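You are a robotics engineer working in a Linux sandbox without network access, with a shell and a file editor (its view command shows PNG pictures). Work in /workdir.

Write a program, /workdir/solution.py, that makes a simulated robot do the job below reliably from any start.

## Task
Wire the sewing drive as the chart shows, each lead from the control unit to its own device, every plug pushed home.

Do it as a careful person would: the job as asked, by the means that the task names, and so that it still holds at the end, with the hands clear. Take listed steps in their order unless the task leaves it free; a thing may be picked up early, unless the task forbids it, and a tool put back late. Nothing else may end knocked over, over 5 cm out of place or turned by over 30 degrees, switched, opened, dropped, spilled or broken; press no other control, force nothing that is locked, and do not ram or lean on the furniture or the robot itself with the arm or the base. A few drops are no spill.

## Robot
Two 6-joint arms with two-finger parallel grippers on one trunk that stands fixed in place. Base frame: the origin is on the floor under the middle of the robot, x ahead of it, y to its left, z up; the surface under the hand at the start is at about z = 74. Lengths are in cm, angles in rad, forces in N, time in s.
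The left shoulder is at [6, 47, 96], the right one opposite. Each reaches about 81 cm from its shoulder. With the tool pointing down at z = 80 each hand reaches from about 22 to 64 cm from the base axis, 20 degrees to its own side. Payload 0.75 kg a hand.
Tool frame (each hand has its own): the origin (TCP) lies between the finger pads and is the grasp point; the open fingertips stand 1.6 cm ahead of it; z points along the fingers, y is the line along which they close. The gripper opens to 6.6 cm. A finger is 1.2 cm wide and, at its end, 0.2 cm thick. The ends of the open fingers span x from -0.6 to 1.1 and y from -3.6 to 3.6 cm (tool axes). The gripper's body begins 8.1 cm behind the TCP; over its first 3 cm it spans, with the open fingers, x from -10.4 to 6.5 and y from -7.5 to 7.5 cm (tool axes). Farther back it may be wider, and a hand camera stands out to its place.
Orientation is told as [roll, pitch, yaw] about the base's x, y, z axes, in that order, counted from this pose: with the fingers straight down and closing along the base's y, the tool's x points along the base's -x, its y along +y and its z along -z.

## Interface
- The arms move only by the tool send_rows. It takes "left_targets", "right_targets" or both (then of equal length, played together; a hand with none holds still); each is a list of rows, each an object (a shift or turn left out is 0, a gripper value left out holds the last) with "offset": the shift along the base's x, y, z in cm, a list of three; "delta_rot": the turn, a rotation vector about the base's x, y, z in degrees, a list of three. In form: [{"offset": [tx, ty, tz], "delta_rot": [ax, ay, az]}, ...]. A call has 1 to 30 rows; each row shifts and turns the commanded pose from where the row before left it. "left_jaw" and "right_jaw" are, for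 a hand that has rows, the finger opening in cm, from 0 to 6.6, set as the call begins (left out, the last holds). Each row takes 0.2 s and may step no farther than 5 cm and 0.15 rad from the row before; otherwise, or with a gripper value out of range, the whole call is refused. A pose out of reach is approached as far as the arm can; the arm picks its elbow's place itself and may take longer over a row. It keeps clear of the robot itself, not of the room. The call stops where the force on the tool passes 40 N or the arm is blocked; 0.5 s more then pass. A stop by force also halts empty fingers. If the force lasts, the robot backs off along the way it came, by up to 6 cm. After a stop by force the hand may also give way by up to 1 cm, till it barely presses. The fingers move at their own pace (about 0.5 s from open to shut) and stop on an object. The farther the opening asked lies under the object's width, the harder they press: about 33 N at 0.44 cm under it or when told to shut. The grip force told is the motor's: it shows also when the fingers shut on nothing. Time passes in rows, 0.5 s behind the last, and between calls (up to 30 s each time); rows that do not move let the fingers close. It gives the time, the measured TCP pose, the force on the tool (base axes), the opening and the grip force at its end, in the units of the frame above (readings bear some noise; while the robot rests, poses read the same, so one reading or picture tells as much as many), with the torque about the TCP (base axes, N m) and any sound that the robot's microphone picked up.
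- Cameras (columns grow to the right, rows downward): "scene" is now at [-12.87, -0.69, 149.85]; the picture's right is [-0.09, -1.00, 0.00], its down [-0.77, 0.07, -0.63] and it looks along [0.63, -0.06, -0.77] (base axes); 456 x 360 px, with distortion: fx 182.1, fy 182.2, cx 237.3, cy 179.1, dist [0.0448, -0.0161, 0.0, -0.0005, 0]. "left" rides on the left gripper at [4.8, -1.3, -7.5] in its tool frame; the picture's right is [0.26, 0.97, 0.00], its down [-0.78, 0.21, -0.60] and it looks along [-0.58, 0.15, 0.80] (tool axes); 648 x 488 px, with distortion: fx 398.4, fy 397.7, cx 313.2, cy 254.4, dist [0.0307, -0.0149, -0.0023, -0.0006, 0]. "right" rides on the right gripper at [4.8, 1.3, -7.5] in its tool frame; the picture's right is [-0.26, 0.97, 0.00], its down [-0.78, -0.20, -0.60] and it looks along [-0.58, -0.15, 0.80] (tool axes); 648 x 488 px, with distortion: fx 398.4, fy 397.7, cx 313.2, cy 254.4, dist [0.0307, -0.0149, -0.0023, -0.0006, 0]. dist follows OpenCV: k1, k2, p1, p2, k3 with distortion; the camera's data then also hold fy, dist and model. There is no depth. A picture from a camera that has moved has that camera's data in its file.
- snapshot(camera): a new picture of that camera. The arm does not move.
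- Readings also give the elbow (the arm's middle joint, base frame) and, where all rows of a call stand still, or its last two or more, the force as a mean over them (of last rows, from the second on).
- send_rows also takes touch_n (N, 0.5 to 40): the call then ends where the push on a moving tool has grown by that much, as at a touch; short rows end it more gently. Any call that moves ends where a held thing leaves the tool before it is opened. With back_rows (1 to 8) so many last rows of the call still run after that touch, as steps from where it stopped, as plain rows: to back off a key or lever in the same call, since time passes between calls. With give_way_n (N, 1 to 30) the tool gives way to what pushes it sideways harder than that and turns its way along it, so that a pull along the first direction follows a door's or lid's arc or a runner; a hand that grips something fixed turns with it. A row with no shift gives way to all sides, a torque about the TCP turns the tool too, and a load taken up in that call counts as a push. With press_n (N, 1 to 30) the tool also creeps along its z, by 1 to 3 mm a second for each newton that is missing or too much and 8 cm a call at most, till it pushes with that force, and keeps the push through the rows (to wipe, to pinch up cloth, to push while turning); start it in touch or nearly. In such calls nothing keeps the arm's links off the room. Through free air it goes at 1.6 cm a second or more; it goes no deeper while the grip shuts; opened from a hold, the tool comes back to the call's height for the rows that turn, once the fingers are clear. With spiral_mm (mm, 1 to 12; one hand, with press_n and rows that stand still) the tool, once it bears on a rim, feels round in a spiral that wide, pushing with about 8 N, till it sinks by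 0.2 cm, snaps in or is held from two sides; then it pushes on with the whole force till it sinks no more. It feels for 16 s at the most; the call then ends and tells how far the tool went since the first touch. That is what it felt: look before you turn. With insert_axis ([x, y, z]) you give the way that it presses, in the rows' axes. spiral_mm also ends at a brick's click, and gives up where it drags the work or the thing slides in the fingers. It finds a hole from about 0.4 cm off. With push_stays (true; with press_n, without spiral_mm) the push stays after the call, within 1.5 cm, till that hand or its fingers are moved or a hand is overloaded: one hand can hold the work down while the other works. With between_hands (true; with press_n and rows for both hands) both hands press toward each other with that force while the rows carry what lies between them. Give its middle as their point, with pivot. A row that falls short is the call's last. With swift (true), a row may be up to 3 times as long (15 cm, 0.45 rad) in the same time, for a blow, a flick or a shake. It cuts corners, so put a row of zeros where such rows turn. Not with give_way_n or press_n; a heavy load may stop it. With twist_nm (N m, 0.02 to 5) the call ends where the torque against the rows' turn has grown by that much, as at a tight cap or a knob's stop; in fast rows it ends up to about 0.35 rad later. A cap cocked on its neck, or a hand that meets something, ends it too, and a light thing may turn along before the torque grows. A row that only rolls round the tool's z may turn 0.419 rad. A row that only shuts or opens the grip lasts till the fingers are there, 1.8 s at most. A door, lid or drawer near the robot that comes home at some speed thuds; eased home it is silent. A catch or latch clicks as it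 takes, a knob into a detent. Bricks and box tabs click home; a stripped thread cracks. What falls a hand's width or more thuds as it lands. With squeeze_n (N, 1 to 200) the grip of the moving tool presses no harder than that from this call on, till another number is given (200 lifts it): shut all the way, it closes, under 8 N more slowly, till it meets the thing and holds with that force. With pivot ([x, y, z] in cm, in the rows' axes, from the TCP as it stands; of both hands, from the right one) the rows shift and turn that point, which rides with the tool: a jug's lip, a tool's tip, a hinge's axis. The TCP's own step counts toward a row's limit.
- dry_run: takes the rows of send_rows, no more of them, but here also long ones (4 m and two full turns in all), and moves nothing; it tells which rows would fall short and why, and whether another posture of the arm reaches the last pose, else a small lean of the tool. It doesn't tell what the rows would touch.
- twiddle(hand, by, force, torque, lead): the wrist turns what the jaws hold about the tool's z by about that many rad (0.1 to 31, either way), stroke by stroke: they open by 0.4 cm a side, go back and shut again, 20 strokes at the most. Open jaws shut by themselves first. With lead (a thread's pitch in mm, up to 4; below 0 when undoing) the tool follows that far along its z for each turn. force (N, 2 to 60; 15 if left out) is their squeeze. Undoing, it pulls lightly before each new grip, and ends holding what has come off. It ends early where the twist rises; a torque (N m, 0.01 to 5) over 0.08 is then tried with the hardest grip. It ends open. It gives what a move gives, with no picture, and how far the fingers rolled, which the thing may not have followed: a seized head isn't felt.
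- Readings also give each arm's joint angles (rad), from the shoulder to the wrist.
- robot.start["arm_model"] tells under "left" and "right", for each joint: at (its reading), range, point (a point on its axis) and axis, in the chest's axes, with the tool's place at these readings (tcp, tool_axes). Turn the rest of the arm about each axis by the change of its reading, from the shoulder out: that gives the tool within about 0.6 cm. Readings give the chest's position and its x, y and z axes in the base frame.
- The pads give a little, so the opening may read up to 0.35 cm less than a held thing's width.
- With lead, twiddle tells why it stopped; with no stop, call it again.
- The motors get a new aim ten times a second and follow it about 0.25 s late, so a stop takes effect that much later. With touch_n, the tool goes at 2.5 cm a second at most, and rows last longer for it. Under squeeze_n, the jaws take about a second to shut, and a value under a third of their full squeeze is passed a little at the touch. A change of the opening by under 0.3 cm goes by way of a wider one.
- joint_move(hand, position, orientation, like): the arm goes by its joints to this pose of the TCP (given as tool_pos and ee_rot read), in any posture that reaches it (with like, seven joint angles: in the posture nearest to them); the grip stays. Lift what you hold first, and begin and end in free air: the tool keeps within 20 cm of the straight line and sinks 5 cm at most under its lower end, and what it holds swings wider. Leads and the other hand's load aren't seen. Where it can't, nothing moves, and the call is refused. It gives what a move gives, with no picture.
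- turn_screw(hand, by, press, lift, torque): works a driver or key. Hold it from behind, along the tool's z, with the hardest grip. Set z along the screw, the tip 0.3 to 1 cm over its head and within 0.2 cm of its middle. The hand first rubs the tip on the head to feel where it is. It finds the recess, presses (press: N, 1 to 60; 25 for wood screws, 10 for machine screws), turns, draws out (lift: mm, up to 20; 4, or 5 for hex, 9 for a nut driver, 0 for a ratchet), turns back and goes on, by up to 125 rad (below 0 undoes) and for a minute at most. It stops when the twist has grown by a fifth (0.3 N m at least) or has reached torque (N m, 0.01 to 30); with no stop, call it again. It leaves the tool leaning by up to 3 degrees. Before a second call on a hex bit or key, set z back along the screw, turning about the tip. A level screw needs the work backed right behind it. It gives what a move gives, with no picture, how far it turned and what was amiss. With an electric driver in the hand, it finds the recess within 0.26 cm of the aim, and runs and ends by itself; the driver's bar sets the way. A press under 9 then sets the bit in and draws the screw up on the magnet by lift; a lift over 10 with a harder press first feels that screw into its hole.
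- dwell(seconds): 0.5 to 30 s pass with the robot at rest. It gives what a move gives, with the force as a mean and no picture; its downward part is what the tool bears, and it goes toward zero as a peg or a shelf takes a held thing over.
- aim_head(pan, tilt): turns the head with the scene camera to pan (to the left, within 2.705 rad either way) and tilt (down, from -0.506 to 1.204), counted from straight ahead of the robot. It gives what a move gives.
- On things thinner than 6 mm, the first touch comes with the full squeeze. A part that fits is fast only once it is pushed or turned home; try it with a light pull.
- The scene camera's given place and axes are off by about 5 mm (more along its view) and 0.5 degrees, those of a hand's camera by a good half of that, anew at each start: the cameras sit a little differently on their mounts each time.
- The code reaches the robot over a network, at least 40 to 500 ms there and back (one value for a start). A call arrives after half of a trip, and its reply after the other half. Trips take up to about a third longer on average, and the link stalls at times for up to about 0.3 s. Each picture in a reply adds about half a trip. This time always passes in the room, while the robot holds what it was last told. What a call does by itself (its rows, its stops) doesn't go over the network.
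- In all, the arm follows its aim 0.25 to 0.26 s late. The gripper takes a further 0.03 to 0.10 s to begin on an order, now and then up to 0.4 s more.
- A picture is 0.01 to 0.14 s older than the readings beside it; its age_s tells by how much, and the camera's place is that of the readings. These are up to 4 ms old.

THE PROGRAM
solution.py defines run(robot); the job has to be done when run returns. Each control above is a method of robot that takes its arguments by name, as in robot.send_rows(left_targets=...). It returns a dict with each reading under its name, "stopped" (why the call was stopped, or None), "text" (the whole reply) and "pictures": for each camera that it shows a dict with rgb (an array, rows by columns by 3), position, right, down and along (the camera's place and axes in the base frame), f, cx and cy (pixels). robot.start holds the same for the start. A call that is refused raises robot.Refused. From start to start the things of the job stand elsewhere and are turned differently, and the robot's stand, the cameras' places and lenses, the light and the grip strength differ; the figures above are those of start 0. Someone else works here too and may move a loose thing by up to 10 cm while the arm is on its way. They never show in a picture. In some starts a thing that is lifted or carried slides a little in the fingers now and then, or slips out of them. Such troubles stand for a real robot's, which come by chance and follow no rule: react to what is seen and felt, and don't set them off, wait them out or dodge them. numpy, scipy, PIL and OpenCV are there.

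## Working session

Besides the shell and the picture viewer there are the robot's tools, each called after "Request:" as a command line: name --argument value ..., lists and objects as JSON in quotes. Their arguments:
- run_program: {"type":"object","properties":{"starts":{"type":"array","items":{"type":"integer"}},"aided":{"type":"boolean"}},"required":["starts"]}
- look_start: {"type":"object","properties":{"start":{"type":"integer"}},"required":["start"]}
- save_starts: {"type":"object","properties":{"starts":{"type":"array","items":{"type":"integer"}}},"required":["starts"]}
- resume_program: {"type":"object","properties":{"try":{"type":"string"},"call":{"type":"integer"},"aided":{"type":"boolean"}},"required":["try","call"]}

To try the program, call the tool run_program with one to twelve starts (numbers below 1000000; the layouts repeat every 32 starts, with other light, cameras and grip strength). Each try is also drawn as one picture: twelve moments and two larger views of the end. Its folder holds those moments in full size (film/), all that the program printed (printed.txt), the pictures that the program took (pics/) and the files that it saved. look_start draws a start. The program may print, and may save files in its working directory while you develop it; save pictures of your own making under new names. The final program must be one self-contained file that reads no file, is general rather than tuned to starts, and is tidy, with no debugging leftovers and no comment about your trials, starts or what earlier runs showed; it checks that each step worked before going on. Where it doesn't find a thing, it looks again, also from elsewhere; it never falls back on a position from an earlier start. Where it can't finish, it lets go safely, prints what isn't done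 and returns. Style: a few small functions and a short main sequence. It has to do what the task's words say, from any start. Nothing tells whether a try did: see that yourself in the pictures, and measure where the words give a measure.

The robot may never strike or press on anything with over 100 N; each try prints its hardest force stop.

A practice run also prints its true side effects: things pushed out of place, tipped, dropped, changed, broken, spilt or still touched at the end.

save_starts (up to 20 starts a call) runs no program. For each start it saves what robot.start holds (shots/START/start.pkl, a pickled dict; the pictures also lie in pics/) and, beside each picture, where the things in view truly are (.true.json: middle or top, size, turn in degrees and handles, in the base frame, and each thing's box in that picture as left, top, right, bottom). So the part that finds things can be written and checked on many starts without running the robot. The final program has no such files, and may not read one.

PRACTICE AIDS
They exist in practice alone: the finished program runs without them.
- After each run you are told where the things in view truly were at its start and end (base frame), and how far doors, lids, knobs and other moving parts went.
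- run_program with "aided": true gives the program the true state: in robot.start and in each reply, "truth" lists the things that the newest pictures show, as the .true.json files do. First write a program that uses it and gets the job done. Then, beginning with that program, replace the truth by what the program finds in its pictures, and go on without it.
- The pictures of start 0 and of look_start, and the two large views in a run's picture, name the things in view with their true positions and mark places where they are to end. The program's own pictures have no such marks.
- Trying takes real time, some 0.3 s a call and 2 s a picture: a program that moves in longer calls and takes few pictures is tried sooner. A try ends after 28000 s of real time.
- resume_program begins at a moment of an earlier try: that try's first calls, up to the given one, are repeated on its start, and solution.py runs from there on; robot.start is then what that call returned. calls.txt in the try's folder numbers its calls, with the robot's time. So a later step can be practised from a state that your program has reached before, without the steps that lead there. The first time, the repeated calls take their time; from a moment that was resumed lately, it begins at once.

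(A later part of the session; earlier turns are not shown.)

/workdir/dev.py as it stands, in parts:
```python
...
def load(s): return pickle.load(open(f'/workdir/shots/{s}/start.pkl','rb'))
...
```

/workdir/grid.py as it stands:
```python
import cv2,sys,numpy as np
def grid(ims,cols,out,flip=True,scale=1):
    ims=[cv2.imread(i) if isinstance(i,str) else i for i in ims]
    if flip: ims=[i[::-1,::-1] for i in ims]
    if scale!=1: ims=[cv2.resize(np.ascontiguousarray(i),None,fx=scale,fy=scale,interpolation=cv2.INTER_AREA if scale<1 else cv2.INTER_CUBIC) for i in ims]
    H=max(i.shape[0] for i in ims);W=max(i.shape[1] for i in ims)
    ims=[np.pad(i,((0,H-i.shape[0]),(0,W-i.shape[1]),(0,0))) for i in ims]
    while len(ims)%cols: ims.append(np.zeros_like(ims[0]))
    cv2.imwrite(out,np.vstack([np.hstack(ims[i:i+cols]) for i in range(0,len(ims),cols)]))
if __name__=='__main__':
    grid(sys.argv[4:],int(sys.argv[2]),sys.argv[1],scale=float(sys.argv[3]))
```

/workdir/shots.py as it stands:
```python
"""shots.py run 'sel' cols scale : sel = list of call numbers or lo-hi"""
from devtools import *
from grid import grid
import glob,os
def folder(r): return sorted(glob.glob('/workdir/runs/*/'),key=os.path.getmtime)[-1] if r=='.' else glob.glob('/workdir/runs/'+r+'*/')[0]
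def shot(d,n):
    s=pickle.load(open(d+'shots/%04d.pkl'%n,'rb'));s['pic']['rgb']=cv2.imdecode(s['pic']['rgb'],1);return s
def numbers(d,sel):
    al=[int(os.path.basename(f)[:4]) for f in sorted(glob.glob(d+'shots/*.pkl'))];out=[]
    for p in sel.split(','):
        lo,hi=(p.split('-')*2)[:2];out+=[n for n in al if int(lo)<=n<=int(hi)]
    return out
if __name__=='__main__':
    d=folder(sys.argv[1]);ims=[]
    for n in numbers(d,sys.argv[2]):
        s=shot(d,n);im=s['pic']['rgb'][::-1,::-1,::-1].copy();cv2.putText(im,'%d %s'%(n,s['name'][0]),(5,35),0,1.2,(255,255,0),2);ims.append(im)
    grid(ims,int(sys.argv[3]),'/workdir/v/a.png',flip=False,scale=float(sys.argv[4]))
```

```bash
cd /workdir && cat src/d_arm.py src/e_table.py
```

```text
# ---------------------------------------------------------------- arms

ALONG_FOREARM = np.array([[0, 0, -1], [0, 1, 0], [1, 0, 0]], float)   # wrist axes in the tool frame
# Expected errors: the six joints' zeros, the arm's base on the bench, the camera on the hand.
ERROR_SIZES = np.array([0.03, 0.01, 0.01, 0.06, 0.04, 0.06] + [3, 8, 0.4, 0.008, 0.008, 0.03]
                       + [0.25, 0.25, 0.45, 0.005, 0.005, 0.005])
JOINT_RANGES = np.array([[-3.0, 0.1, 0.55, -2.9, 0.2, -3.04], [3.0, 2.0, 2.7, 2.9, 2.18, 3.04]])
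# How far each joint's command has to swing before a joint that turns back moves again.
DEAD_BANDS = np.array([0.005, 0.029, 0.013, 0.005, 0.009, 0.005])
JOINT_STIFFNESS = np.array([7000, 17500, 17500, 3500, 5500, 2000])   # N cm / rad
BENCH_GUESS = np.array([50.0, -2.0, 74.0])   # in the robot's frame; only aims the first look
PLATFORM_X, PLATFORM_Z = 17.5, 87.0   # the hand has to stay ahead of or above the robot's own platform
OPEN = 6.6
SHORTFALLS = ("out of reach", "commanded pose is now the measured")


def camera_of(picture):
    axes = np.array([picture["right"], picture["down"], picture["along"]], float).T
    return pose(picture["position"], Rotation.from_matrix(axes).as_matrix())


class Arm:
    """One arm, calibrated against the bench from its own pictures as it works.

    Its joints are: waist, rise of the upper arm, bend of the elbow and the wrist's roll, bend and twist.
    """

    def __init__(self, robot, name):
        self.robot, self.name, self.side = robot, name, 1 if name == "left" else -1
        model = robot.start["arm_model"][name]
        shoulder, elbow, wrist = np.array(model["point"])[[1, 3, 5]]
        self.shoulder = shoulder + robot.start["chest position"]
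        self.upper, self.fore, self.hand = np.linalg.norm([elbow - shoulder, wrist - elbow, model["tcp"] - wrist], axis=1)
        self.read(robot.start)
        self.command = self.forward(self.q)
        self.plain_mount = inverse(self.command) @ camera_of(robot.start["pictures"][name])
        self.bench_guess = BENCH_GUESS.copy()
        self.errors, self.spread = np.zeros(18), np.diag(ERROR_SIZES ** 2)
        self.sightings = []
        self.wanted, self.way, self.lead = self.q, np.zeros(6), np.zeros(6)
        self.wood = None

    def forward(self, q, with_axes=False):
        """The tool's pose in the robot's frame as the robot itself reckons it."""
        waist = turn(q[0] * Z)
        elbow = self.shoulder + self.upper * (waist @ turn(-q[1] * Y))[:, 0]
        forearm = waist @ turn((q[2] - q[1]) * Y)
        wrist = elbow + self.fore * forearm[:, 0]
        rolled = forearm @ turn(q[3] * X)
        hand = rolled @ turn(q[4] * Y) @ turn(q[5] * X)
        T = pose(wrist + self.hand * hand[:, 0], hand @ ALONG_FOREARM.T)
        if not with_axes:
            return T
        return (T, np.array([self.shoulder, self.shoulder, elbow, wrist, wrist, wrist]),
                np.array([Z, -waist[:, 1], waist[:, 1], forearm[:, 0], rolled[:, 1], hand[:, 0]]))

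    def backward(self, T):
        """The joints for a pose in the robot's frame, or for a stack of poses."""
        x, y, z = np.moveaxis(T[..., :3, 3] - self.hand * T[..., :3, 2] - self.shoulder, -1, 0)
        cosine = (x * x + y * y + z * z - self.upper ** 2 - self.fore ** 2) / (2 * self.upper * self.fore)
        waist, bend = np.arctan2(y, x), np.arccos(np.clip(cosine, -1, 1))
        rise = np.arctan2(z, np.hypot(x, y)) + np.arctan2(self.fore * np.sin(bend), self.upper + self.fore * np.cos(bend))
        along = np.stack([np.cos(waist), np.sin(waist), np.tan(rise - bend)], -1) * np.cos(rise - bend)[..., None]
        across = np.stack([-np.sin(waist), np.cos(waist), 0 * waist], -1)
        W = np.stack([along, across, np.cross(along, across)], -2) @ T[..., :3, :3] @ ALONG_FOREARM
        return np.stack([waist, rise, bend, np.arctan2(W[..., 1, 0], -W[..., 2, 0]),
                         np.arccos(np.clip(W[..., 0, 0], -1, 1)), np.arctan2(W[..., 0, 1], W[..., 0, 2])], -1)

    def base(self):
        """The robot's frame in the bench frame, as this arm's pictures have it."""
        return nudged(pose(self.shoulder - self.bench_guess), self.errors[6:12]) @ pose(-self.shoulder)

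    def mount(self):
        return self.plain_mount @ nudged(np.eye(4), self.errors[12:])

    def tool(self, q=None):
        return self.base() @ self.forward((self.q if q is None else q) + self.errors[:6])

    def joints_for(self, T):
        q = self.backward(inverse(self.base()) @ T) - self.errors[:6]
        q[..., 5] = wrap(q[..., 5])
        return q

    def room(self, T):
        """How far, in rad, the joints stay from their limits at this pose; nearness to the platform counts alike."""
        q = self.joints_for(T)
        free = np.minimum(q - JOINT_RANGES[0], JOINT_RANGES[1] - q)
        free[..., 3] = free[..., 3] * np.sin(q[..., 4]) - 0.1   # a nearly straight wrist rolls far for a small turn
        x, _, z = np.moveaxis((inverse(self.base()) @ T)[..., :3, :] @ HAND_CORNERS.T, -2, 0)
        return np.minimum(free.min(-1), 0.15 * np.maximum(x - PLATFORM_X, z - PLATFORM_Z).min(-1))

    def camera_model(self, q):
        """The camera's pose at these joints, and how each of the errors moves it."""
        base = self.base()
        T, points, axes = self.forward(q + self.errors[:6], True)
        camera = base @ T @ self.mount()
        points, axes = apply(base, points), axes @ base[:3, :3].T
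        J = np.zeros((6, 18))
        J[:, :6] = np.c_[np.cross(axes, camera[:3, 3] - points), axes].T
        J[:, 6:12] = np.eye(6)
        J[:3, 9:12] = np.cross(np.eye(3), camera[:3, 3] - points[0]).T
        J[:3, 12:15] = J[3:, 15:] = camera[:3, :3]
        return camera, J

    def calibrate(self):
        """Fits the errors to all sightings of the bench; those near the present posture count most."""
        for round_ in range(4):
            A, b = np.diag(ERROR_SIZES ** -2.0), -self.errors / ERROR_SIZES ** 2
            for q, seen, information in self.sightings:
                camera, J = self.camera_model(q)
                far = min(np.linalg.norm((q - self.q) * [2, 2, 1, 0.5, 0.5, 0.5]), 1.5)
                noise = np.diag([0.015 + 0.04 * far] * 3 + [0.001 + 0.001 * far] * 3) ** 2
                W, miss = np.linalg.solve(np.eye(6) + information @ noise, information), gap(seen, camera)
                if round_ > 1:
                    W = W / (1 + miss @ W @ miss / 12)
                A, b = A + J.T @ W @ J, b + J.T @ W @ miss
            self.errors = self.errors + np.linalg.solve(A, b)
        self.spread = np.linalg.inv(A)

    def read(self, reply):
        axes = Rotation.from_euler("xyz", reply[self.name + "_ee_rot"]).as_matrix() @ DOWN
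        self.q = self.backward(pose(reply[self.name + "_tool_pos"], axes))
        self.opening = reply[self.name + "_width"]
        self.force = np.array(reply[self.name + "_wrist_force"], float)
        self.reply = reply

    def holds(self):
        return self.opening > 0.2 and self.reply[self.name + "_grip_force"] > 5

    def look(self):
        """Takes a picture; what it shows of the bench improves the calibration."""
        picture = self.robot.snapshot(camera=self.name)["pictures"][self.name]
        self.q = self.backward(camera_of(picture) @ inverse(self.plain_mount))
        camera, J = self.camera_model(self.q)
        view = View(picture, camera, self.mount(), self.opening, 4 if len(self.sightings) > 4 else 10)
        sighting = locate_camera(DRIVE_EDGES, view, J @ self.spread @ J.T)
        if sighting:
            self.sightings.append((self.q, *sighting))
            self.calibrate()
            view.camera = self.camera_model(self.q)[0]
        view.located = sighting is not None
        wood = wood_colour(view)
        self.wood = self.wood if wood is None else wood
        view.shares = None if self.wood is None else colour_shares(view.rgb, self.wood)
        return view

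    def send(self, commands, opening=None):
        """Plays these commanded poses as rows; returns why the robot stopped short, if it did."""
        rows, jaw = [], {} if opening is None else {self.name + "_jaw": float(opening)}
        elbow_step = 0.03 if self.holds() else 0.06
        for T in commands:
            step, bend = gap(T, self.command), abs(self.backward(T)[2] - self.backward(self.command)[2])
            parts = int(max(np.linalg.norm(step[:3]) / 4.9, np.linalg.norm(step[3:]) / 0.145, bend / elbow_step)) + 1
            rows += [{"offset": (step[:3] / parts).tolist(), "delta_rot": np.degrees(step[3:] / parts).tolist()}] * parts
            self.command = T
        for first in range(0, len(rows), 30):
            try:
                self.read(self.robot.send_rows(**{self.name + "_targets": rows[first:first + 30]}, **jaw))
                stopped = self.reply["stopped"] or next((words for words in SHORTFALLS if words in self.reply["text"]), None)
            except self.robot.Refused as refusal:
                stopped = str(refusal)
            if stopped:
                self.command = self.forward(self.q)
                return stopped
        return None

    def grip(self, opening):
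        self.send([self.command] * 3, opening)

    def take_up_friction(self, change):
        """Lets the command lead the joints that this change moves by their friction; tells which those are."""
        moving = np.abs(change) > 0.002
        way = np.where(moving, np.sign(change), self.way)
        self.lead, self.way = self.lead + (way - self.way) * DEAD_BANDS / 2, way
        return moving

    def follow(self, path, learning=1.0, opening=None):
        """Moves the tool through these poses, and learns from what it lags at the end."""
        commands, q = [], self.q if learning == 1 else self.wanted
        for T in path:
            self.wanted = self.joints_for(T)
            q = np.where(self.take_up_friction(self.wanted - q), self.wanted, q)
            commands.append(self.forward(self.wanted + self.lead))
        stopped = self.send(commands, opening)
        if stopped or apart(self.tool(), path[-1]) > 3.5:
            self.way, self.lead = np.zeros(6), np.zeros(6)
            if np.linalg.norm(self.force) < 25:
                self.command = self.forward(self.q)
            raise Trouble(f"the {self.name} arm fell short: {stopped or 'something holds it back'}")
        self.lead = self.lead + learning * np.clip(wrap(self.wanted - self.q), -0.03, 0.03)

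    def go(self, goal, stride=1.5):
        self.follow(line(self.tool(), goal, stride))

    def ease(self, goal, count=26):
        """Moves along a line, starting and stopping softly, so that a hanging lead does not swing."""
        start = self.tool()
        self.follow([nudged(start, gap(goal, start) * (1 - np.cos(a)) / 2) for a in np.linspace(0, np.pi, count + 1)[1:]])

    def glide(self, start, goal, stride):
        """Moves along a line in short steps, making up for the error after each."""
        for T in line(start, goal, stride):
            self.follow([T], learning=0.45)

    def swing(self, start, goal, stride):
        """Poses from start to goal with the joints turning evenly and the height changing evenly."""
        first, last = self.joints_for(start), self.joints_for(goal)
        count = int(max(np.linalg.norm(goal[:3, 3] - start[:3, 3]), 25 * np.abs(last - first).max()) / stride) + 1
        shares = np.arange(1, count + 1) / count
        poses = [self.tool(first + s * (last - first)) for s in shares]
        return [shifted(T, (s * goal[2, 3] + (1 - s) * start[2, 3] - T[2, 3]) * Z) for s, T in zip(shares, poses)]

    def push(self, goal, force):
        """Aims at goal and bears on along the bench's x with about this force; the joints are not alike in stiffness."""
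        q = self.joints_for(goal)
        self.take_up_friction(self.joints_for(shifted(goal, 0.3 * np.sign(force) * X)) - q)
        T, points, axes = self.forward(q, True)
        torques = np.cross(axes, apply(T, (0, 0, 1.3)) - points) @ self.base()[0, :3] * force
        return self.send([self.forward(q + self.lead + torques / JOINT_STIFFNESS)])

    def relax(self):
        self.lead, self.way = self.lead - self.way * DEAD_BANDS / 2, np.zeros(6)
        self.send([self.forward(self.q + self.lead)])


# ---------------------------------------------------------------- what lies on the table

class Lead:
    """A lead, the sockets that it belongs in (by their y), and those in which its plugs are home."""

    def __init__(self, colour, circuit):
        self.colour, self.circuit, self.shape = colour, circuit, SHAPES[circuit.kind]
        self.home = set()
        self.setbacks = 0   # how often it was handled since one of its plugs last went home
        self.lean = 0.85   # how its plug is next tipped over if it lies on its side

    def empty_sockets(self):
        return [y for y in (self.circuit.unit_y, self.circuit.device.y) if y not in self.home]

    def place_name(self, y):
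        return f"{self.circuit.name} socket of the " + ("control unit" if y == self.circuit.unit_y else "device")


def home_pose(y, roll=0.0):
    return pose((-BODY_END, y, SOCKET_Z), turn(roll * X))


def upright(plug):
    """The frame at a plug with its x along the plug and its z straight up."""
    return pose(plug[:3, 3], turn(np.arctan2(plug[1, 0], plug[0, 0]) * Z))


def on_its_side(plug, shape):
    return not shape.round and abs(plug[2, 1]) > 0.7


def whole(shape):
    """Corners of a plug's parts: its body, its boot and its tip."""
    return [shape.body, BOOT, rod((BODY_END, 0.35), (BODY_END + shape.tip, 0.35))]


def cells_of(points):
    return np.round((points[..., :2] - TABLE_CORNER) / CELL).astype(np.int32)[..., ::-1]


def covered(image, frames, along, across, step=CELL):
    """The marked area of a map in two strips, on either side of the x axis of a frame or of a stack of them."""
    xs, ys = np.arange(*along, step), np.arange(*across, step)
    xs, ys = [grid.ravel() for grid in np.meshgrid(xs, np.r_[ys, -ys])]
    points = np.swapaxes(frames[..., [0, 1, 3]] @ np.array([xs, ys, np.ones_like(xs)]), -1, -2)
    values = View.sample(image, cells_of(points).reshape(-1, len(xs), 2))
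    return values.sum(1).reshape(frames.shape[:-2]) * step ** 2


class Table:
    """The loose plugs and the cables on the table, as the newest pictures have them."""

    def __init__(self, leads):
        self.leads = leads
        self.cables = {colour: np.zeros(TABLE_GRID.shape[:2], bool) for colour in COLOURS}
        self.plugs = []
        self.disturb()

    def disturb(self):
        """From now on, nothing counts as freshly seen."""
        self.fresh, self.seen = [], np.zeros(TABLE_GRID.shape[:2], np.float32)

    def is_fresh(self, plug):
        return any(plug is p for p in self.fresh)

    def forget(self, plug):
        self.plugs = [p for p in self.plugs if p is not plug]

    def lose(self, lead):
        self.plugs = [p for p in self.plugs if p.colour != lead.colour]

    def trust(self, plug):
        self.plugs.append(plug)
        self.fresh.append(plug)

    def loose(self, lead):
        return [p for p in self.plugs if p.colour == lead.colour]

    def shows_cable(self, lead, place):
        return (np.linalg.norm(TABLE_GRID[self.cables[lead.colour]][:, :2] - place, axis=1) < 10).sum() > 20

    def update(self, view):
        eye, camera = view.camera[:3, 3], inverse(view.camera)
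        for lead in self.leads.values():
            for y in lead.home:
                view.hide(apply(camera @ home_pose(y), np.r_[lead.shape.body, BOOT]), 3)
        rays = eye - TABLE_GRID
        pixels, known = view.project(TABLE_GRID)
        known &= (TABLE_GRID[..., 0] < -0.4) & (np.hypot(rays[..., 0], rays[..., 1]) < 1.5 * rays[..., 2])
        shares = {colour: view.sample(view.shares[colour], pixels) for colour in COLOURS}
        shares["white"] *= (TABLE_GRID[..., 0] > TABLE_EDGE_X + 0.8) & (np.abs(TABLE_GRID[..., 1]) < 60)
        anything = np.max(list(shares.values()), axis=0)
        for colour, lead in self.leads.items():
            share = shares[colour]
            if lead.empty_sockets():
                found = detect_plugs(share, known & (anything < share + 0.5), colour, lead.shape, eye)
                self.merge(lead, found, known)
                for plug, part in product(found, (1.08 * lead.shape.body, BOOT)):
                    cv2.fillConvexPoly(share, cells_of(shadow(apply(plug.pose, part), eye)), 0)
            self.cables[colour][known] = share[known] > 0.6
        for plug in self.plugs:   # a metal tip looks like white cable
            tip = rod((BODY_END, 0.6), (BODY_END + self.leads[plug.colour].shape.tip + 0.3, 0.6))
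            cv2.fillConvexPoly(self.cables["white"].view(np.uint8), cells_of(shadow(apply(plug.pose, tip), eye)), 0)
        self.seen[known] = 1

    def merge(self, lead, found, known):
        """Takes a picture's plugs of one lead in place of those that it should have shown."""
        def in_sight(plug):
            columns, rows = cells_of(apply(plug.pose, 1.3 * lead.shape.body)).T
            return known[np.clip(rows, 0, len(known) - 1), np.clip(columns, 0, known.shape[1] - 1)].all()

        old = [p for p in self.loose(lead)
               if not in_sight(p) or (self.is_fresh(p) and any(apart(p.pose, f.pose) < 1.5 for f in found))]
        self.fresh += found
        kept = []
        for plug in sorted(found + old, key=lambda p: -p.score - 0.25 * self.is_fresh(p)):
            if all(apart(plug.pose, p.pose) > 1.5 for p in kept):
                kept.append(plug)
        self.lose(lead)
        self.plugs += kept[:len(lead.empty_sockets())]

    def crowd(self, but):
        """Maps of the cables and of the loose plugs, without this one plug or this whole lead."""
        cables = np.any([self.cables[c] for c, lead in self.leads.items() if lead is not but], axis=0).astype(np.float32)
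        plugs = np.zeros_like(cables)
        for plug in self.plugs:
            lead = self.leads[plug.colour]
            for part in whole(lead.shape) if plug is not but and lead is not but else ():
                cv2.fillConvexPoly(plugs, cv2.convexHull(cells_of(apply(plug.pose, part))), 1)
        return cables, plugs
```

```bash
cd /workdir && cat stub.py devrun.py build.py ev.sh rng.sh t21.py; wc -l devtools.py
```

```text
import os
os.environ['OPENBLAS_NUM_THREADS']='1'
import sys; sys.path.insert(0,'/workdir')
from devrun import run
"""dev wrapper: logging, shots, checkpoints"""
from devtools import *
import devtools,os,traceback,gzip
ORIG={0:(48,-7),1:(48,3),2:(53,3),4:(53,8)}
def make(robot,n=0):
    L=load_lib();robot=Spy(robot,n);t0=time.time();st={'o':None,'arm':None}
    L.note=lambda *a: log(robot.n,*[('%.2f'%x if isinstance(x,(float,np.floating)) else x) for x in a])
    L.brief=lambda T:'(%.1f %.1f %.1f yaw %d)'%(*T[:3,3],np.degrees(np.arctan2(T[1,0],T[0,0])))
    def origin():
        for t in robot.truth or []:
            if t['name']=='wiring chart': st['o']=(np.array(t['centre']),np.radians(t['yaw']+90))
        if st['o'] is None: return None
        c,y=st['o'];return L.pose(c*[1,1,0]+74*L.Z,L.turn(y*L.Z))@L.pose((-17.4,4.5,0))
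    def truth_gap(p):
        B=origin()
        if B is None: return ''
        tip={'yellow':3,'green':3,'white':.95,'red':.9,'blue':1.3}[p.colour]
        c=[L.inverse(B)@L.pose(t['centre'],L.turn(np.radians(t['yaw']+90)*L.Z)@L.turn(np.radians(t['tilt']-90)*L.Y))@L.pose(((1-tip)/2,0,0)) for t in robot.truth if t['name']==p.colour+' plug']
        if not c: return 'no truth'
        T=min(c,key=lambda T:L.apart(T,p.pose));D=L.inverse(T)@p.pose
        return 'vs truth %s pitch %.1f yaw %.1f'%(D[:3,3],-np.degrees(D[2,0]),np.degrees(D[1,0]))
    L.truth_gap=truth_gap
    def peek(tag,e):
        r=robot.snapshot(camera='scene');B=origin();os.makedirs('peeks',exist_ok=True)
        cv2.imwrite('peeks/%04d_%s.png'%(robot.n,tag),r['pictures']['scene']['rgb'][...,::-1])
        if B is None: return tag
        out=[]
        for t in robot.truth or []:
            if t['name'].endswith('plug'):
                c=L.apply(L.inverse(B),t['centre'])
                if e is None or t['name'][:-5]==e.colour or (c[2]>1.6 and not (abs(c[2]-3.2)<.3 and c[0]>-2.7)): out.append('%s(%.1f %.1f %.1f y%d t%d)'%(t['name'][0],*c,L.wrap(np.radians(t['yaw']+90))*57.3,t['tilt']))
        return 'PEEK %s %s %s'%(tag,e and e.arm.force.round(),' '.join(out))
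    L.peek=peek
    look=L.Arm.look;os.makedirs('shots',exist_ok=True)
    def look2(a,*k,**kw):
        c0=a.camera_model(a.q)[0];v=look(a,*k,**kw);origin()
        log(robot.n,'   look',a.name,v.located,L.brief(a.tool()),'jump',(L.gap(v.camera,c0)*[1,1,1,57,57,57]),'rt %d'%(time.time()-t0))
        pickle.dump(dict(n=robot.n,name=a.name,pic={**robot.pic,'rgb':cv2.imencode('.png',robot.pic['rgb'])[1]},camera=v.camera,mount=a.mount(),tool=a.tool(),opening=a.opening,truth=robot.truth,q=a.q,wood=a.wood,bench=origin()),open('shots/%04d.pkl'%robot.n,'wb'))
        return v
    L.Arm.look=look2
    choose=L.Workplace.choose_job
    def choose2(p):
        pickle.dump(p,gzip.open('ck_%d.pkl'%robot.n,'wb',1));log(robot.n,'CHECKPOINT cpu %d'%time.process_time())
        j=choose(p);log(robot.n,'   plugs',[(q.colour[0],L.brief(q.pose),round(float(q.score),2)) for q in p.table.plugs]);return j
    L.Workplace.choose_job=choose2
    return L,robot
def run(robot):
    L,robot=make(robot)
    try: L.run(robot)
    except Exception: log(traceback.format_exc());raise
def resume(robot,run_,n):
    L,robot=make(robot,n)
    p=pickle.load(gzip.open('/workdir/runs/%s/ck_%d.pkl'%(run_,n),'rb'))
    for a in p.arms: a.robot=robot
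    return L,robot,p
import glob,re
src=''.join(open(f).read() for f in sorted(glob.glob('/workdir/src/*.py')))
out='\n'.join(l for l in src.split('\n') if not l.strip().startswith('note('))
open('/workdir/final.py','w').write(out.rstrip()+'\n');compile(out,'final','exec')
assert 'note(' not in out
print(len(out.split('\n')),'lines, longest',max(map(len,out.split('\n'))))
#!/bin/bash
for d in runs/$1*; do echo "== $d"; grep -E "${3:-JOB|TROUBLE|HOME|route|Trace|Error|TEXT}" $d/out.txt | sed -E 's/ lean -?0.0//; s/ +/ /g; s/ PEEK done \[[^]]*\]//; s/spot False //; s/ 0\.[78] yaw/ y/g; s/the (left|right) arm fell short/short/; s/; the commanded pose.*//' | cut -c1-${2:-150}; done
#!/bin/bash
awk -v a=$2 -v b=$3 '$1>=a && $1<=b' runs/$1*/out.txt | cut -c1-${4:-170}
from shots import *
import gzip
L=load_lib();L.note=lambda *a:None
brief=lambda T:'(%.1f %.1f yaw %d)'%(*T[:2,3],np.degrees(np.arctan2(T[1,0],T[0,0])))
for run in sys.argv[1:]:
    d=folder(run);ck=sorted(glob.glob(d+'ck_*.pkl'),key=lambda f:int(f.split('_')[-1][:-4]))[0]
    p=pickle.load(gzip.open(ck,'rb'));[l.__dict__.update(setbacks=0,lean=.85) for l in p.leads.values()];print(run,"base",p.arms[0].base()[:3,3])
    for k in range(14):
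        t=time.time();j=p.planner.next_job()
        if j is L.NO_JOB: print('none',p.undone());break
        g=j.grasp;lead=p.leads[g.plug.colour]
        x=''
        if j.socket is not None and j.spot is not None:
            w=L.way_to_hoist(g.arm,lead.shape,g.hold,False,j.spot[:3,3],j.spot);x=[brief(T@L.pose(axes=L.DOWN))+' p%d'%np.degrees(np.arccos(-T[2,2])) for T in w[1:]],g.arm.room(w),round(p.planner.known[g.arm,j.socket,False][0],1)
        print('  %.1fs'%(time.time()-t),g.arm.name,g.plug.colour,'cost %.1f grasp %.1f'%(j.cost,g.cost),'p%d'%np.degrees(g.pitch),brief(g.plug.pose),'spot',j.spot is not None and brief(j.spot),'to',j.socket,x)
        p.table.forget(g.plug);p.table.cables[g.plug.colour][:]=False;p.planner.in_hand=lead if j.socket is None else None
        if j.socket is not None:
            lead.home.add(j.socket)
            if j.spot is not None: p.table.lose(lead)
        if j.spot is not None: p.table.plugs.append(L.Plug(lead.colour,j.spot,1.0))
45 devtools.py
```

```bash
cd /workdir && cp -r src src_v4 && ./ev.sh 021_start0 140; ./ev.sh 021_start6 140
```

```text
== runs/021_start0
37 JOB right white cost 13.9 grasp 12.9 -0.10 pitch 10 from (-9.9 0.2 y 50) spot (-14.5 -6.0 y 99) to -39.50
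75 HOME white -39.50 w(-1.6 -39.5 3.2 y0 t89) w(-11.0 -15.5 0.7 y-83 t90)
75 route 18 0.65
81 JOB right white cost 3.4 grasp 3.2 -0.95 pitch 20 crossed from (-11.1 -15.3 y 100) to -8.40
92 TROUBLE the white plug is not seen between the fingers as it should be
100 JOB right white cost 0.3 grasp 0.3 -0.10 pitch 10 from (-8.5 -3.4 y 80) to -8.40
134 TEXT stopped in row 1 (right hand): the force on the tool passed its limit at 40 N (the readings are from after the stop)
135 TEXT stopped in row 3 (right hand): the force on the tool passed its limit at 40 N (the readings are from after the stop)
136 TEXT stopped in row 2 (right hand): the force on the tool passed its limit at 40 N (the readings are from after the stop)
138 TEXT stopped in row 1 (right hand): the force on the tool passed its limit at 40 N (the readings are from after the stop)
148 TEXT heard: pop
173 HOME white -8.40 w(-1.6 -39.5 3.2 y0 t90) w(-1.6 -8.4 3.3 y179 t88)
176 JOB right blue cost 12.2 grasp 4.1 -0.10 pitch 28 back from (-5.4 11.9 y -120) spot (-15.0 7.0 y 180) to None
190 JOB right blue cost 3.3 grasp 3.2 -0.10 pitch 0 from (-15.4 6.9 y -140) spot (-12.0 8.0 y 96) to -20.00
229 HOME blue -20.00 b(-1.4 -19.9 3.2 y0 t91) b(-9.2 3.0 0.7 y-71 t90)
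235 JOB right blue cost 0.1 grasp 0.1 -0.10 pitch 20 from (-9.1 2.9 y 109) to 0.00
271 HOME blue 0.00 b(-1.4 -20.0 3.2 y0 t91) b(-1.4 0.0 3.2 y-180 t90)
273 JOB right red cost 15.3 grasp 4.1 -0.10 pitch 28 from (-18.6 -21.6 y 109) spot (-17.0 -16.0 y -111) to 4.20
314 HOME red 4.20 r(-13.8 -7.9 0.7 y87 t90) r(-1.6 4.2 3.2 y1 t91)
316 JOB left red cost 2.4 grasp 1.9 -0.10 pitch 40 from (-13.8 -7.8 y -90) to 22.50
325 TROUBLE the fingers did not close on the red plug alone
333 JOB right red cost 12.2 grasp 2.1 -0.10 pitch 20 crossed from (-10.6 -9.3 y -90) spot (-18.0 7.0 y 180) to None
343 TEXT heard: pop
344 TROUBLE short: something holds it back
345 TEXT heard: pop
354 JOB left red cost 11.5 grasp 11.5 0.35 pitch 10 crossed from (-16.9 7.4 y 170) to 22.50
367 TROUBLE the red plug sits too awkwardly in the fingers
374 JOB left red cost 0.1 grasp 0.1 -0.10 pitch 20 from (-9.6 30.3 y 40) to 22.50
386 TEXT stopped in row 3 (left hand): the force on the tool passed its limit at 40 N (the readings are from after the stop)
386 TROUBLE short: stopped in row 3 (left hand): the force on the tool passed its limit at 40 N (the readings are from after the stop)
392 TEXT stopped in row 3 (left hand): the force on the tool passed its limit at 41 N (the readings are from after the stop)
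392 TROUBLE outside short: stopped in row 3 (left hand): the force on the tool passed its limit at 41 N (the readings are from after the sto
393 TEXT stopped in row 3 (left hand): the force on the tool passed its limit at 40 N (the readings are from after the stop)
393 TROUBLE outside short: stopped in row 3 (left hand): the force on the tool passed its limit at 40 N (the readings are from after the sto
395 JOB left red cost 6.0 grasp 2.4 -0.55 pitch 40 from (-1.5 4.2 3.2 yaw 0) spot (-10.0 38.0 y 91) to 4.20
412 TEXT heard: pop
469 HOME red 4.20 r(-10.3 22.5 1.0 y59 t92) r(-1.6 4.2 3.2 y0 t90)
477 JOB left red cost 4.2 grasp 4.2 -0.10 pitch 0 crossed from (-10.3 22.7 y 149) to 22.50
480 TROUBLE the red plug is no longer where it was seen
487 JOB left red cost 19.0 grasp 4.6 -0.55 pitch 10 back crossed side from (-10.3 22.5 1.0 yaw 149) spot (-16.5 6.8 y 180) to None
501 TEXT heard: thud | stopped in row 17 (left hand): the held thing left the tool
501 TROUBLE outside short: stopped in row 17 (left hand): the held thing left the tool
505 JOB left red cost 5.9 grasp 2.4 -0.55 pitch 40 from (-1.5 4.2 3.2 yaw 0) spot (-10.0 38.0 y 91) to 4.20
521 TEXT heard: pop
557 HOME red 4.20 r(-8.3 27.9 0.7 y133 t90) r(-1.6 4.2 3.2 y0 t89)
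561 JOB left red cost 3.4 grasp 3.4 -0.10 pitch 0 from (-8.1 27.8 y 130) to 22.50
596 HOME red 22.50 r(-1.6 22.5 3.2 y0 t91) r(-1.6 4.2 3.2 y0 t90)
600 JOB left green cost 13.5 grasp 4.1 -0.10 pitch 20 from (-15.6 44.9 y 100) spot (-18.0 8.7 y -59) to None
618 JOB right green cost 1.9 grasp 1.6 -0.10 pitch 0 from (-18.1 8.4 y -29) spot (-12.0 -4.0 y 96) to -30.50
668 HOME green -30.50 g(-14.5 -10.5 0.7 y-104 t90) g(-0.6 -30.5 3.2 y177 t91)
670 JOB right green cost 3.6 grasp 3.4 -0.10 pitch 0 from (-14.8 -11.5 y 80) to -4.20
705 TEXT stopped in row 1 (right hand): the force on the tool passed its limit at 40 N (the readings are from after the stop)
709 TEXT stopped in row 1 (right hand): the force on the tool passed its limit at 50 N (the readings are from after the stop)
711 TEXT stopped in row 1 (right hand): the force on the tool passed its limit at 41 N (the readings are from after the stop)
712 TEXT stopped in row 2 (right hand): the force on the tool passed its limit at 40 N (the readings are from after the stop)
733 TROUBLE the green plug sits too awkwardly in the fingers
740 JOB right green cost 0.3 grasp 0.3 -0.10 pitch 10 from (-9.1 -4.0 y 70) to -4.20
784 HOME green -4.20 g(-0.6 -4.2 3.2 y-180 t90) g(-0.6 -30.5 3.2 y179 t90)
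798 JOB right yellow cost 19.1 grasp 6.4 -0.55 pitch 28 back crossed from (-7.0 -32.7 y -109) spot (-12.0 2.7 y -30) to None
816 JOB left yellow cost 7.4 grasp 5.5 -0.10 pitch 28 crossed from (-12.1 4.5 y 20) spot (-12.0 40.0 y 95) to 8.40
867 HOME yellow 8.40 y(-15.4 25.9 0.7 y-99 t90) y(-0.5 8.4 3.2 y0 t90)
869 JOB left yellow cost 1.0 grasp 0.6 -0.10 pitch 20 from (-15.7 24.9 y 80) to 37.00
909 HOME yellow 37.00 y(-0.5 37.0 3.2 y-178 t89) y(-0.5 8.4 3.2 y0 t90)
925 JOB right blue cost 10.3 grasp 2.4 -0.10 pitch 28 back crossed from (-8.2 13.5 y -90) spot (-15.0 6.7 y 150) to None
942 JOB left blue cost 11.4 grasp 1.1 -0.10 pitch 10 back from (-19.2 20.3 y 180) spot (-16.5 2.7 y 150) to None
959 JOB right blue cost 0.6 grasp 0.6 -0.10 pitch 0 from (-16.3 4.2 y -160) to -20.00
994 HOME blue -20.00 b(-1.4 -20.1 3.2 y4 t89)
995 TEXT heard: pop | stopped in row 6 (right hand): the force on the tool passed its limit at 40 N (the readings are from after the stop)
995 TROUBLE outside short: stopped in row 6 (right hand): the force on the tool passed its limit at 40 N (the readings are from after the st
1013 JOB right blue cost 5.1 grasp 2.6 -0.10 pitch 20 from (-6.3 2.7 y -50) to -20.00
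1015 TROUBLE the blue plug is no longer where it was seen
1021 JOB right blue cost 8.4 grasp 7.3 -0.95 pitch 10 from (-6.3 2.7 y -50) to -20.00
1028 route 18 0.30
1056 HOME blue -20.00 b(-8.4 -7.7 1.1 y-165 t74) b(-1.4 -19.9 3.2 y-1 t90)
1081 JOB right blue cost 9.6 grasp 9.4 -0.95 pitch 10 crossed from (-8.5 -7.9 y 20) to 0.00
1116 HOME blue 0.00 b(-1.5 0.0 3.2 y-180 t89) b(-1.4 -19.9 3.2 y-3 t90)
== runs/021_start6
50 JOB right white cost 19.0 grasp 18.2 -0.10 pitch 28 from (-10.3 0.5 y 100) spot (-12.0 -40.0 y -95) to -8.40
91 HOME white -8.40 w(-15.5 -41.0 1.4 y-121 t61) w(-1.6 -8.4 3.2 y0 t89)
93 JOB right white cost 6.1 grasp 5.5 -0.10 pitch 28 crossed from (-15.4 -41.2 y -90) to -39.50
95 TROUBLE the white plug is no longer where it was seen
101 JOB right white cost 9.1 grasp 8.5 0.35 pitch 35 crossed from (-15.4 -41.1 y -100) to -39.50
103 TROUBLE the white plug is no longer where it was seen
109 JOB right white cost 11.9 grasp 11.4 -0.55 pitch 10 crossed from (-15.4 -41.1 y -100) to -39.50
263 TROUBLE the white plug does not go into the lamp socket of the device
271 JOB right white cost 0.7 grasp 0.1 -0.10 pitch 28 from (-9.6 -39.4 y -90) to -39.50
300 HOME white -39.50 w(-1.6 -39.4 3.2 y-1 t89) w(-1.6 -8.4 3.2 y1 t90)
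306 JOB left blue cost 16.0 grasp 4.1 -0.10 pitch 28 from (-8.8 20.1 y -90) spot (-15.0 -9.8 y -59) to None
323 JOB right blue cost 5.2 grasp 1.3 -0.10 pitch 10 from (-15.3 -9.6 y -100) spot (-17.0 0.0 y 111) to -20.00
363 HOME blue -20.00 b(-18.1 -6.0 0.7 y106 t90) b(-1.5 -20.0 3.2 y0 t91)
365 JOB right blue cost 4.5 grasp 1.0 -0.10 pitch 28 from (-18.0 -6.0 y -69) to 0.00
367 TROUBLE the blue plug points the other way
373 JOB right blue cost 4.7 grasp 2.7 -0.55 pitch 40 from (-18.0 -6.1 y 106) to 0.00
409 HOME blue 0.00 b(-1.4 0.0 3.2 y1 t89) b(-1.5 -20.0 3.2 y0 t90)
414 JOB right yellow cost 14.8 grasp 4.1 -0.10 pitch 20 from (-4.2 -28.8 y -90) spot (-12.0 8.1 y 59) to None
421 TEXT stopped in row 1 (right hand): the force on the tool passed its limit at 42 N (the readings are from after the stop)
421 TROUBLE short: stopped in row 1 (right hand): the force on the tool passed its limit at 42 N (the readings are from after the stop)
433 JOB right red cost 15.7 grasp 4.1 -0.10 pitch 28 from (-16.3 -25.8 y 90) spot (-12.0 10.2 y 29) to None
450 JOB left red cost 4.9 grasp 1.2 -0.10 pitch 28 from (-14.2 12.3 y 70) spot (-12.0 38.0 y 95) to 4.20
489 HOME red 4.20 r(-14.1 34.8 0.7 y82 t90) r(-1.6 4.2 3.1 y0 t92)
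491 JOB left red cost 0.3 grasp 0.3 -0.10 pitch 10 from (-14.1 34.8 y 80) to 22.50
523 HOME red 22.50 r(-1.6 22.5 3.2 y0 t91) r(-1.6 4.2 3.1 y-1 t91)
530 JOB right yellow cost 20.4 grasp 7.2 -0.10 pitch 10 back from (-12.1 -18.1 y -120) spot (-18.0 4.1 y 180) to None
539 TROUBLE short: something holds it back
540 TEXT heard: pop
549 JOB left yellow cost 5.8 grasp 4.0 -0.95 pitch 0 from (-18.9 4.7 y 149) spot (-14.5 14.0 y -103) to 37.00
597 HOME yellow 37.00 y(-0.5 37.0 3.2 y1 t90) y(-12.8 20.8 1.0 y111 t96)
601 JOB left yellow cost 4.4 grasp 3.1 -0.10 pitch 40 crossed from (-13.2 21.9 y -69) to 8.40
648 HOME yellow 8.40 y(-0.5 37.0 3.2 y0 t90) y(-0.5 8.4 3.2 y-180 t90)
653 JOB left green cost 14.8 grasp 4.1 -0.10 pitch 20 from (-20.5 26.0 y 70) spot (-18.0 -7.9 y -59) to None
672 JOB right green cost 3.1 grasp 1.3 -0.10 pitch 35 from (-18.3 -7.6 y -60) spot (-14.5 -36.0 y -99) to -4.20
722 HOME green -4.20 g(-18.9 -34.8 0.7 y94 t90) g(-0.6 -4.2 3.2 y0 t90)
724 JOB right green cost 0.5 grasp 0.1 -0.10 pitch 20 from (-19.0 -33.9 y -90) to -30.50
763 HOME green -30.50 g(-0.6 -30.5 3.2 y-180 t91) g(-0.6 -4.2 3.2 y0 t90)
782 JOB right white cost 19.4 grasp 10.9 -2.35 pitch -14 back from (-1.2 -39.4 y 0) spot (-10.5 -21.9 y -90) to None
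790 TROUBLE the fingers did not close on the white plug alone
797 JOB right white cost 11.3 grasp 10.7 -0.10 pitch 40 from (-2.4 -39.6 y -10) to -39.50
799 TROUBLE the white plug points the other way
805 JOB right white cost 0.9 grasp 0.1 -0.10 pitch 28 from (-1.5 -8.4 3.2 yaw 0) spot (-12.0 -40.0 y -95) to -8.40
818 TEXT heard: pop
821 TEXT heard: pop
852 HOME white -8.40 w(-19.5 -41.4 0.7 y-71 t90) w(-1.6 -8.4 3.3 y0 t87)
854 JOB right white cost 0.7 grasp 0.1 -0.10 pitch 28 from (-19.5 -41.5 y -69) to -39.50
885 HOME white -39.50 w(-1.6 -39.5 3.2 y0 t89) w(-1.6 -8.4 3.3 y0 t87)
903 JOB right white cost 0.9 grasp 0.1 -0.10 pitch 28 from (-1.5 -8.4 3.2 yaw 0) spot (-12.0 -40.0 y -95) to -8.40
917 TEXT heard: pop
921 TEXT heard: pop
945 TEXT stopped in row 1 (right hand): the force on the tool passed its limit at 40 N (the readings are from after the stop)
946 TEXT stopped in row 2 (right hand): the force on the tool passed its limit at 40 N (the readings are from after the stop)
956 TROUBLE the white plug sits too awkwardly in the fingers
967 JOB right white cost 5.8 grasp 4.9 0.35 pitch 10 crossed from (-12.7 -13.3 y 70) spot (-12.0 -18.0 y 97) to -39.50
976 TEXT heard: thud | stopped in row 21 (right hand): the held thing left the tool
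976 TROUBLE short: stopped in row 21 (right hand): the held thing left the tool
1013 JOB right white cost 4.0 grasp 2.9 -0.10 pitch 10 from (-10.9 -43.0 y -149) spot (-12.0 -40.0 y -95) to -8.40
1054 HOME white -8.40 w(-1.9 -8.2 3.2 y-179 t89) w(-9.8 -35.6 0.7 y173 t90)
1056 JOB right white cost 1.4 grasp 0.9 -0.10 pitch 10 from (-9.0 -36.0 y -10) to -39.50
1087 HOME white -39.50 w(-1.9 -8.2 3.2 y-179 t89) w(-2.5 -39.3 3.3 y173 t88)
1105 JOB right white cost 22.1 grasp 13.3 -0.55 pitch 35 lean -0.2 from (-1.2 -39.6 y 10) spot (-12.0 -19.9 y -90) to None
1107 TROUBLE the white plug is no longer where it was seen
1127 JOB right white cost 3.2 grasp 2.4 -0.55 pitch 20 from (-1.5 -8.4 3.2 yaw 0) spot (-12.0 -40.0 y -95) to -8.40
1144 TEXT heard: pop
1147 TEXT heard: pop
1177 HOME white -8.40 w(-1.9 -8.1 3.2 y-180 t89) w(-15.9 -37.2 0.7 y-155 t90)
1181 JOB right white cost 8.9 grasp 0.6 -0.10 pitch 0 back from (-15.1 -37.6 y -160) spot (-9.0 -21.9 y -90) to None
1195 JOB right white cost 0.7 grasp 0.1 -0.10 pitch 28 from (-8.5 -22.3 y -90) to -39.50
1228 HOME white -39.50 w(-1.9 -8.1 3.2 y-180 t89) w(-2.5 -39.2 3.2 y0 t89)
1246 JOB right white cost 3.2 grasp 2.4 -0.55 pitch 20 from (-1.5 -8.4 3.2 yaw 0) spot (-12.0 -40.0 y -95) to -8.40
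1259 TEXT heard: pop
1263 TEXT heard: pop
1294 HOME white -8.40 w(-2.0 -8.1 3.2 y-180 t89) w(-7.0 -35.8 0.7 y-15 t90)
1296 JOB right white cost 1.2 grasp 0.6 -0.10 pitch 10 from (-6.1 -36.0 y 0) to -39.50
1327 HOME white -39.50 w(-2.0 -8.2 3.2 y-180 t89) w(-2.4 -39.3 3.2 y1 t89)
1347 JOB right blue cost 7.4 grasp 7.4 -0.95 pitch 10 crossed from (-9.9 -11.4 y -40) to -20.00
1357 TROUBLE the blue plug is not seen between the fingers as it should be
1364 JOB right blue cost 0.3 grasp 0.3 -0.10 pitch 10 from (-9.1 -24.1 y -69) to -20.00
1395 HOME blue -20.00 b(-1.6 0.2 3.2 y1 t90) b(-2.1 -19.7 3.2 y0 t90)
1395 route 18 0.02
```

```bash
cd /workdir && ls runs/021_start6 | grep -v ck_; tail -5 runs/021_start6/printed.txt | cut -c1-200; ./rng.sh 021_start6 955 1013 190
```

```text
calls.txt
film
film.png
out.txt
peeks
pics
printed.txt
shots
solution.py
the white plug sits too awkwardly in the fingers
the right arm fell short: stopped in row 21 (right hand): the held thing left the tool; the commanded pose is now the measured one
the white plug is no longer where it was seen
the blue plug is not seen between the fingers as it should be
all plugs are home
956 TROUBLE the white plug sits too awkwardly in the fingers
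957 put down (-12.0 -18.0 0.8 yaw 90) 0.00
965    look right True (-13.2 -14.6 17.6 yaw -178) jump [-0.05  0.07 -0.03 -0.28 -0.1   0.12] rt 3247
967    look right True (-13.0 -37.6 18.3 yaw -179) jump [-0.02  0.01 -0.    0.03  0.02  0.01] rt 3253
967 CHECKPOINT cpu 186
967    plugs [('w', '(-15.3 -42.0 0.8 yaw -80)', 0.85), ('w', '(-12.7 -13.3 0.8 yaw 70)', 0.74)]
967 JOB right white cost 5.8 grasp 4.9 0.35 pitch 10  lean -0.0 crossed  from (-12.7 -13.3 0.8 yaw 70) spot (-12.0 -18.0 0.8 yaw 97) to -39.50
969    look right False (-13.2 -13.7 4.1 yaw -109) jump [-0.04 -0.02 -0.03 -0.21  0.06  0.03] rt 3262
969 hover fit 0.74 [ 0.02  0.01 -0.01  0.2  -1.18 -2.23] vs truth [ 0.04 -0.   -0.06] pitch -0.6 yaw -0.2
969       ends 0.84 0.11
973 down [ 0.21  0.22  0.3   0.33 -0.73  0.01]
974 width 1.35
975 hoist ['(-14.8 -15.8 53.2 yaw -82) pitch 65', '(-13.0 -11.0 53.5 yaw -82) pitch 80', '(-8.6 -42.6 29.3 yaw -82) pitch 19'] [0.41 0.48 0.6 ]
976    TEXT heard: thud | stopped in row 21 (right hand): the held thing left the tool; the commanded pose is now the measured one
976 TROUBLE the right arm fell short: stopped in row 21 (right hand): the held thing left the tool; the commanded pose is now the measured one
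982    look right True (-11.7 -13.6 17.8 yaw -179) jump [ 0.03  0.02 -0.02 -0.14  0.07 -0.03] rt 3311
984    look right True (-14.7 -8.2 20.9 yaw 179) jump [ 0.06  0.06  0.1   0.14 -0.04 -0.09] rt 3316
986    look right True (-14.1 -22.3 21.4 yaw 179) jump [-0.    0.01 -0.01  0.    0.05 -0.08] rt 3323
988    look right True (-14.4 -38.9 21.2 yaw -179) jump [-0.07 -0.   -0.07 -0.    0.04  0.02] rt 3330
991    look left True (-15.0 12.5 19.9 yaw -178) jump [-0.02 -0.    0.01 -0.04 -0.01 -0.09] rt 3344
993    look left True (-15.2 26.8 21.3 yaw 179) jump [-0.07  0.09 -0.02 -0.03  0.06 -0.12] rt 3353
995    look left True (-15.2 43.5 21.2 yaw 179) jump [-0.07  0.06 -0.02 -0.05  0.03 -0.11] rt 3358
999    look right True (-6.5 -14.7 11.7 yaw 179) jump [ 0.03  0.01 -0.01  0.01  0.08 -0.09] rt 3366
1001    look right True (-6.5 -22.5 13.0 yaw 179) jump [-0.02 -0.01 -0.02 -0.04  0.08 -0.03] rt 3371
1003    look right True (-9.1 -6.0 13.0 yaw -179) jump [ 0.01  0.01  0.02 -0.02 -0.01 -0.09] rt 3378
1005    look right False (-20.4 -2.6 12.8 yaw 179) jump [ 0.02 -0.02 -0.04 -0.01  0.09 -0.13] rt 3384
1007    look right True (-12.0 -34.2 13.7 yaw 179) jump [-0.02 -0.02 -0.    0.    0.11  0.  ] rt 3391
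1010    look left False (-20.3 10.4 12.0 yaw -145) jump [-0.04 -0.03 -0.02 -0.09 -0.02 -0.05] rt 3401
1013    look right True (-6.8 -46.4 11.9 yaw -179) jump [ 0.01 -0.01  0.01 -0.01  0.02 -0.07] rt 3412
1013 CHECKPOINT cpu 197
1013    plugs [('w', '(-10.9 -43.0 0.8 yaw -149)', 0.89)]
1013 JOB right white cost 4.0 grasp 2.9 -0.10 pitch 10  lean 0.0   from (-10.9 -43.0 0.8 yaw -149) spot (-12.0 -40.0 0.8 yaw -95) to -8.40
```

```bash
cd /workdir && cat > t30.py <<'E'
from shots import *
import glob
d=folder(sys.argv[1]);last={}
for f in sorted(glob.glob(d+'shots/*.pkl')):
    s=pickle.load(open(f,'rb'))
    for t in s['truth'] or []:
        if t['name'].endswith('plug') or 'lead' in t['name'] or 'cable' in t['name']: continue
        v=np.r_[t['centre'],t['yaw']]
        k=t['name']
        if k not in last or np.abs(v-last[k]).max()>0.15: print(s['n'],k,v)
        last[k]=v
E
python t30.py 021_start6 | head -40
```

```text
7 wiring chart [ 69.9  -6.5  87.3 -90. ]
982 wiring chart [ 70.2  -6.4  87.3 -89. ]
```

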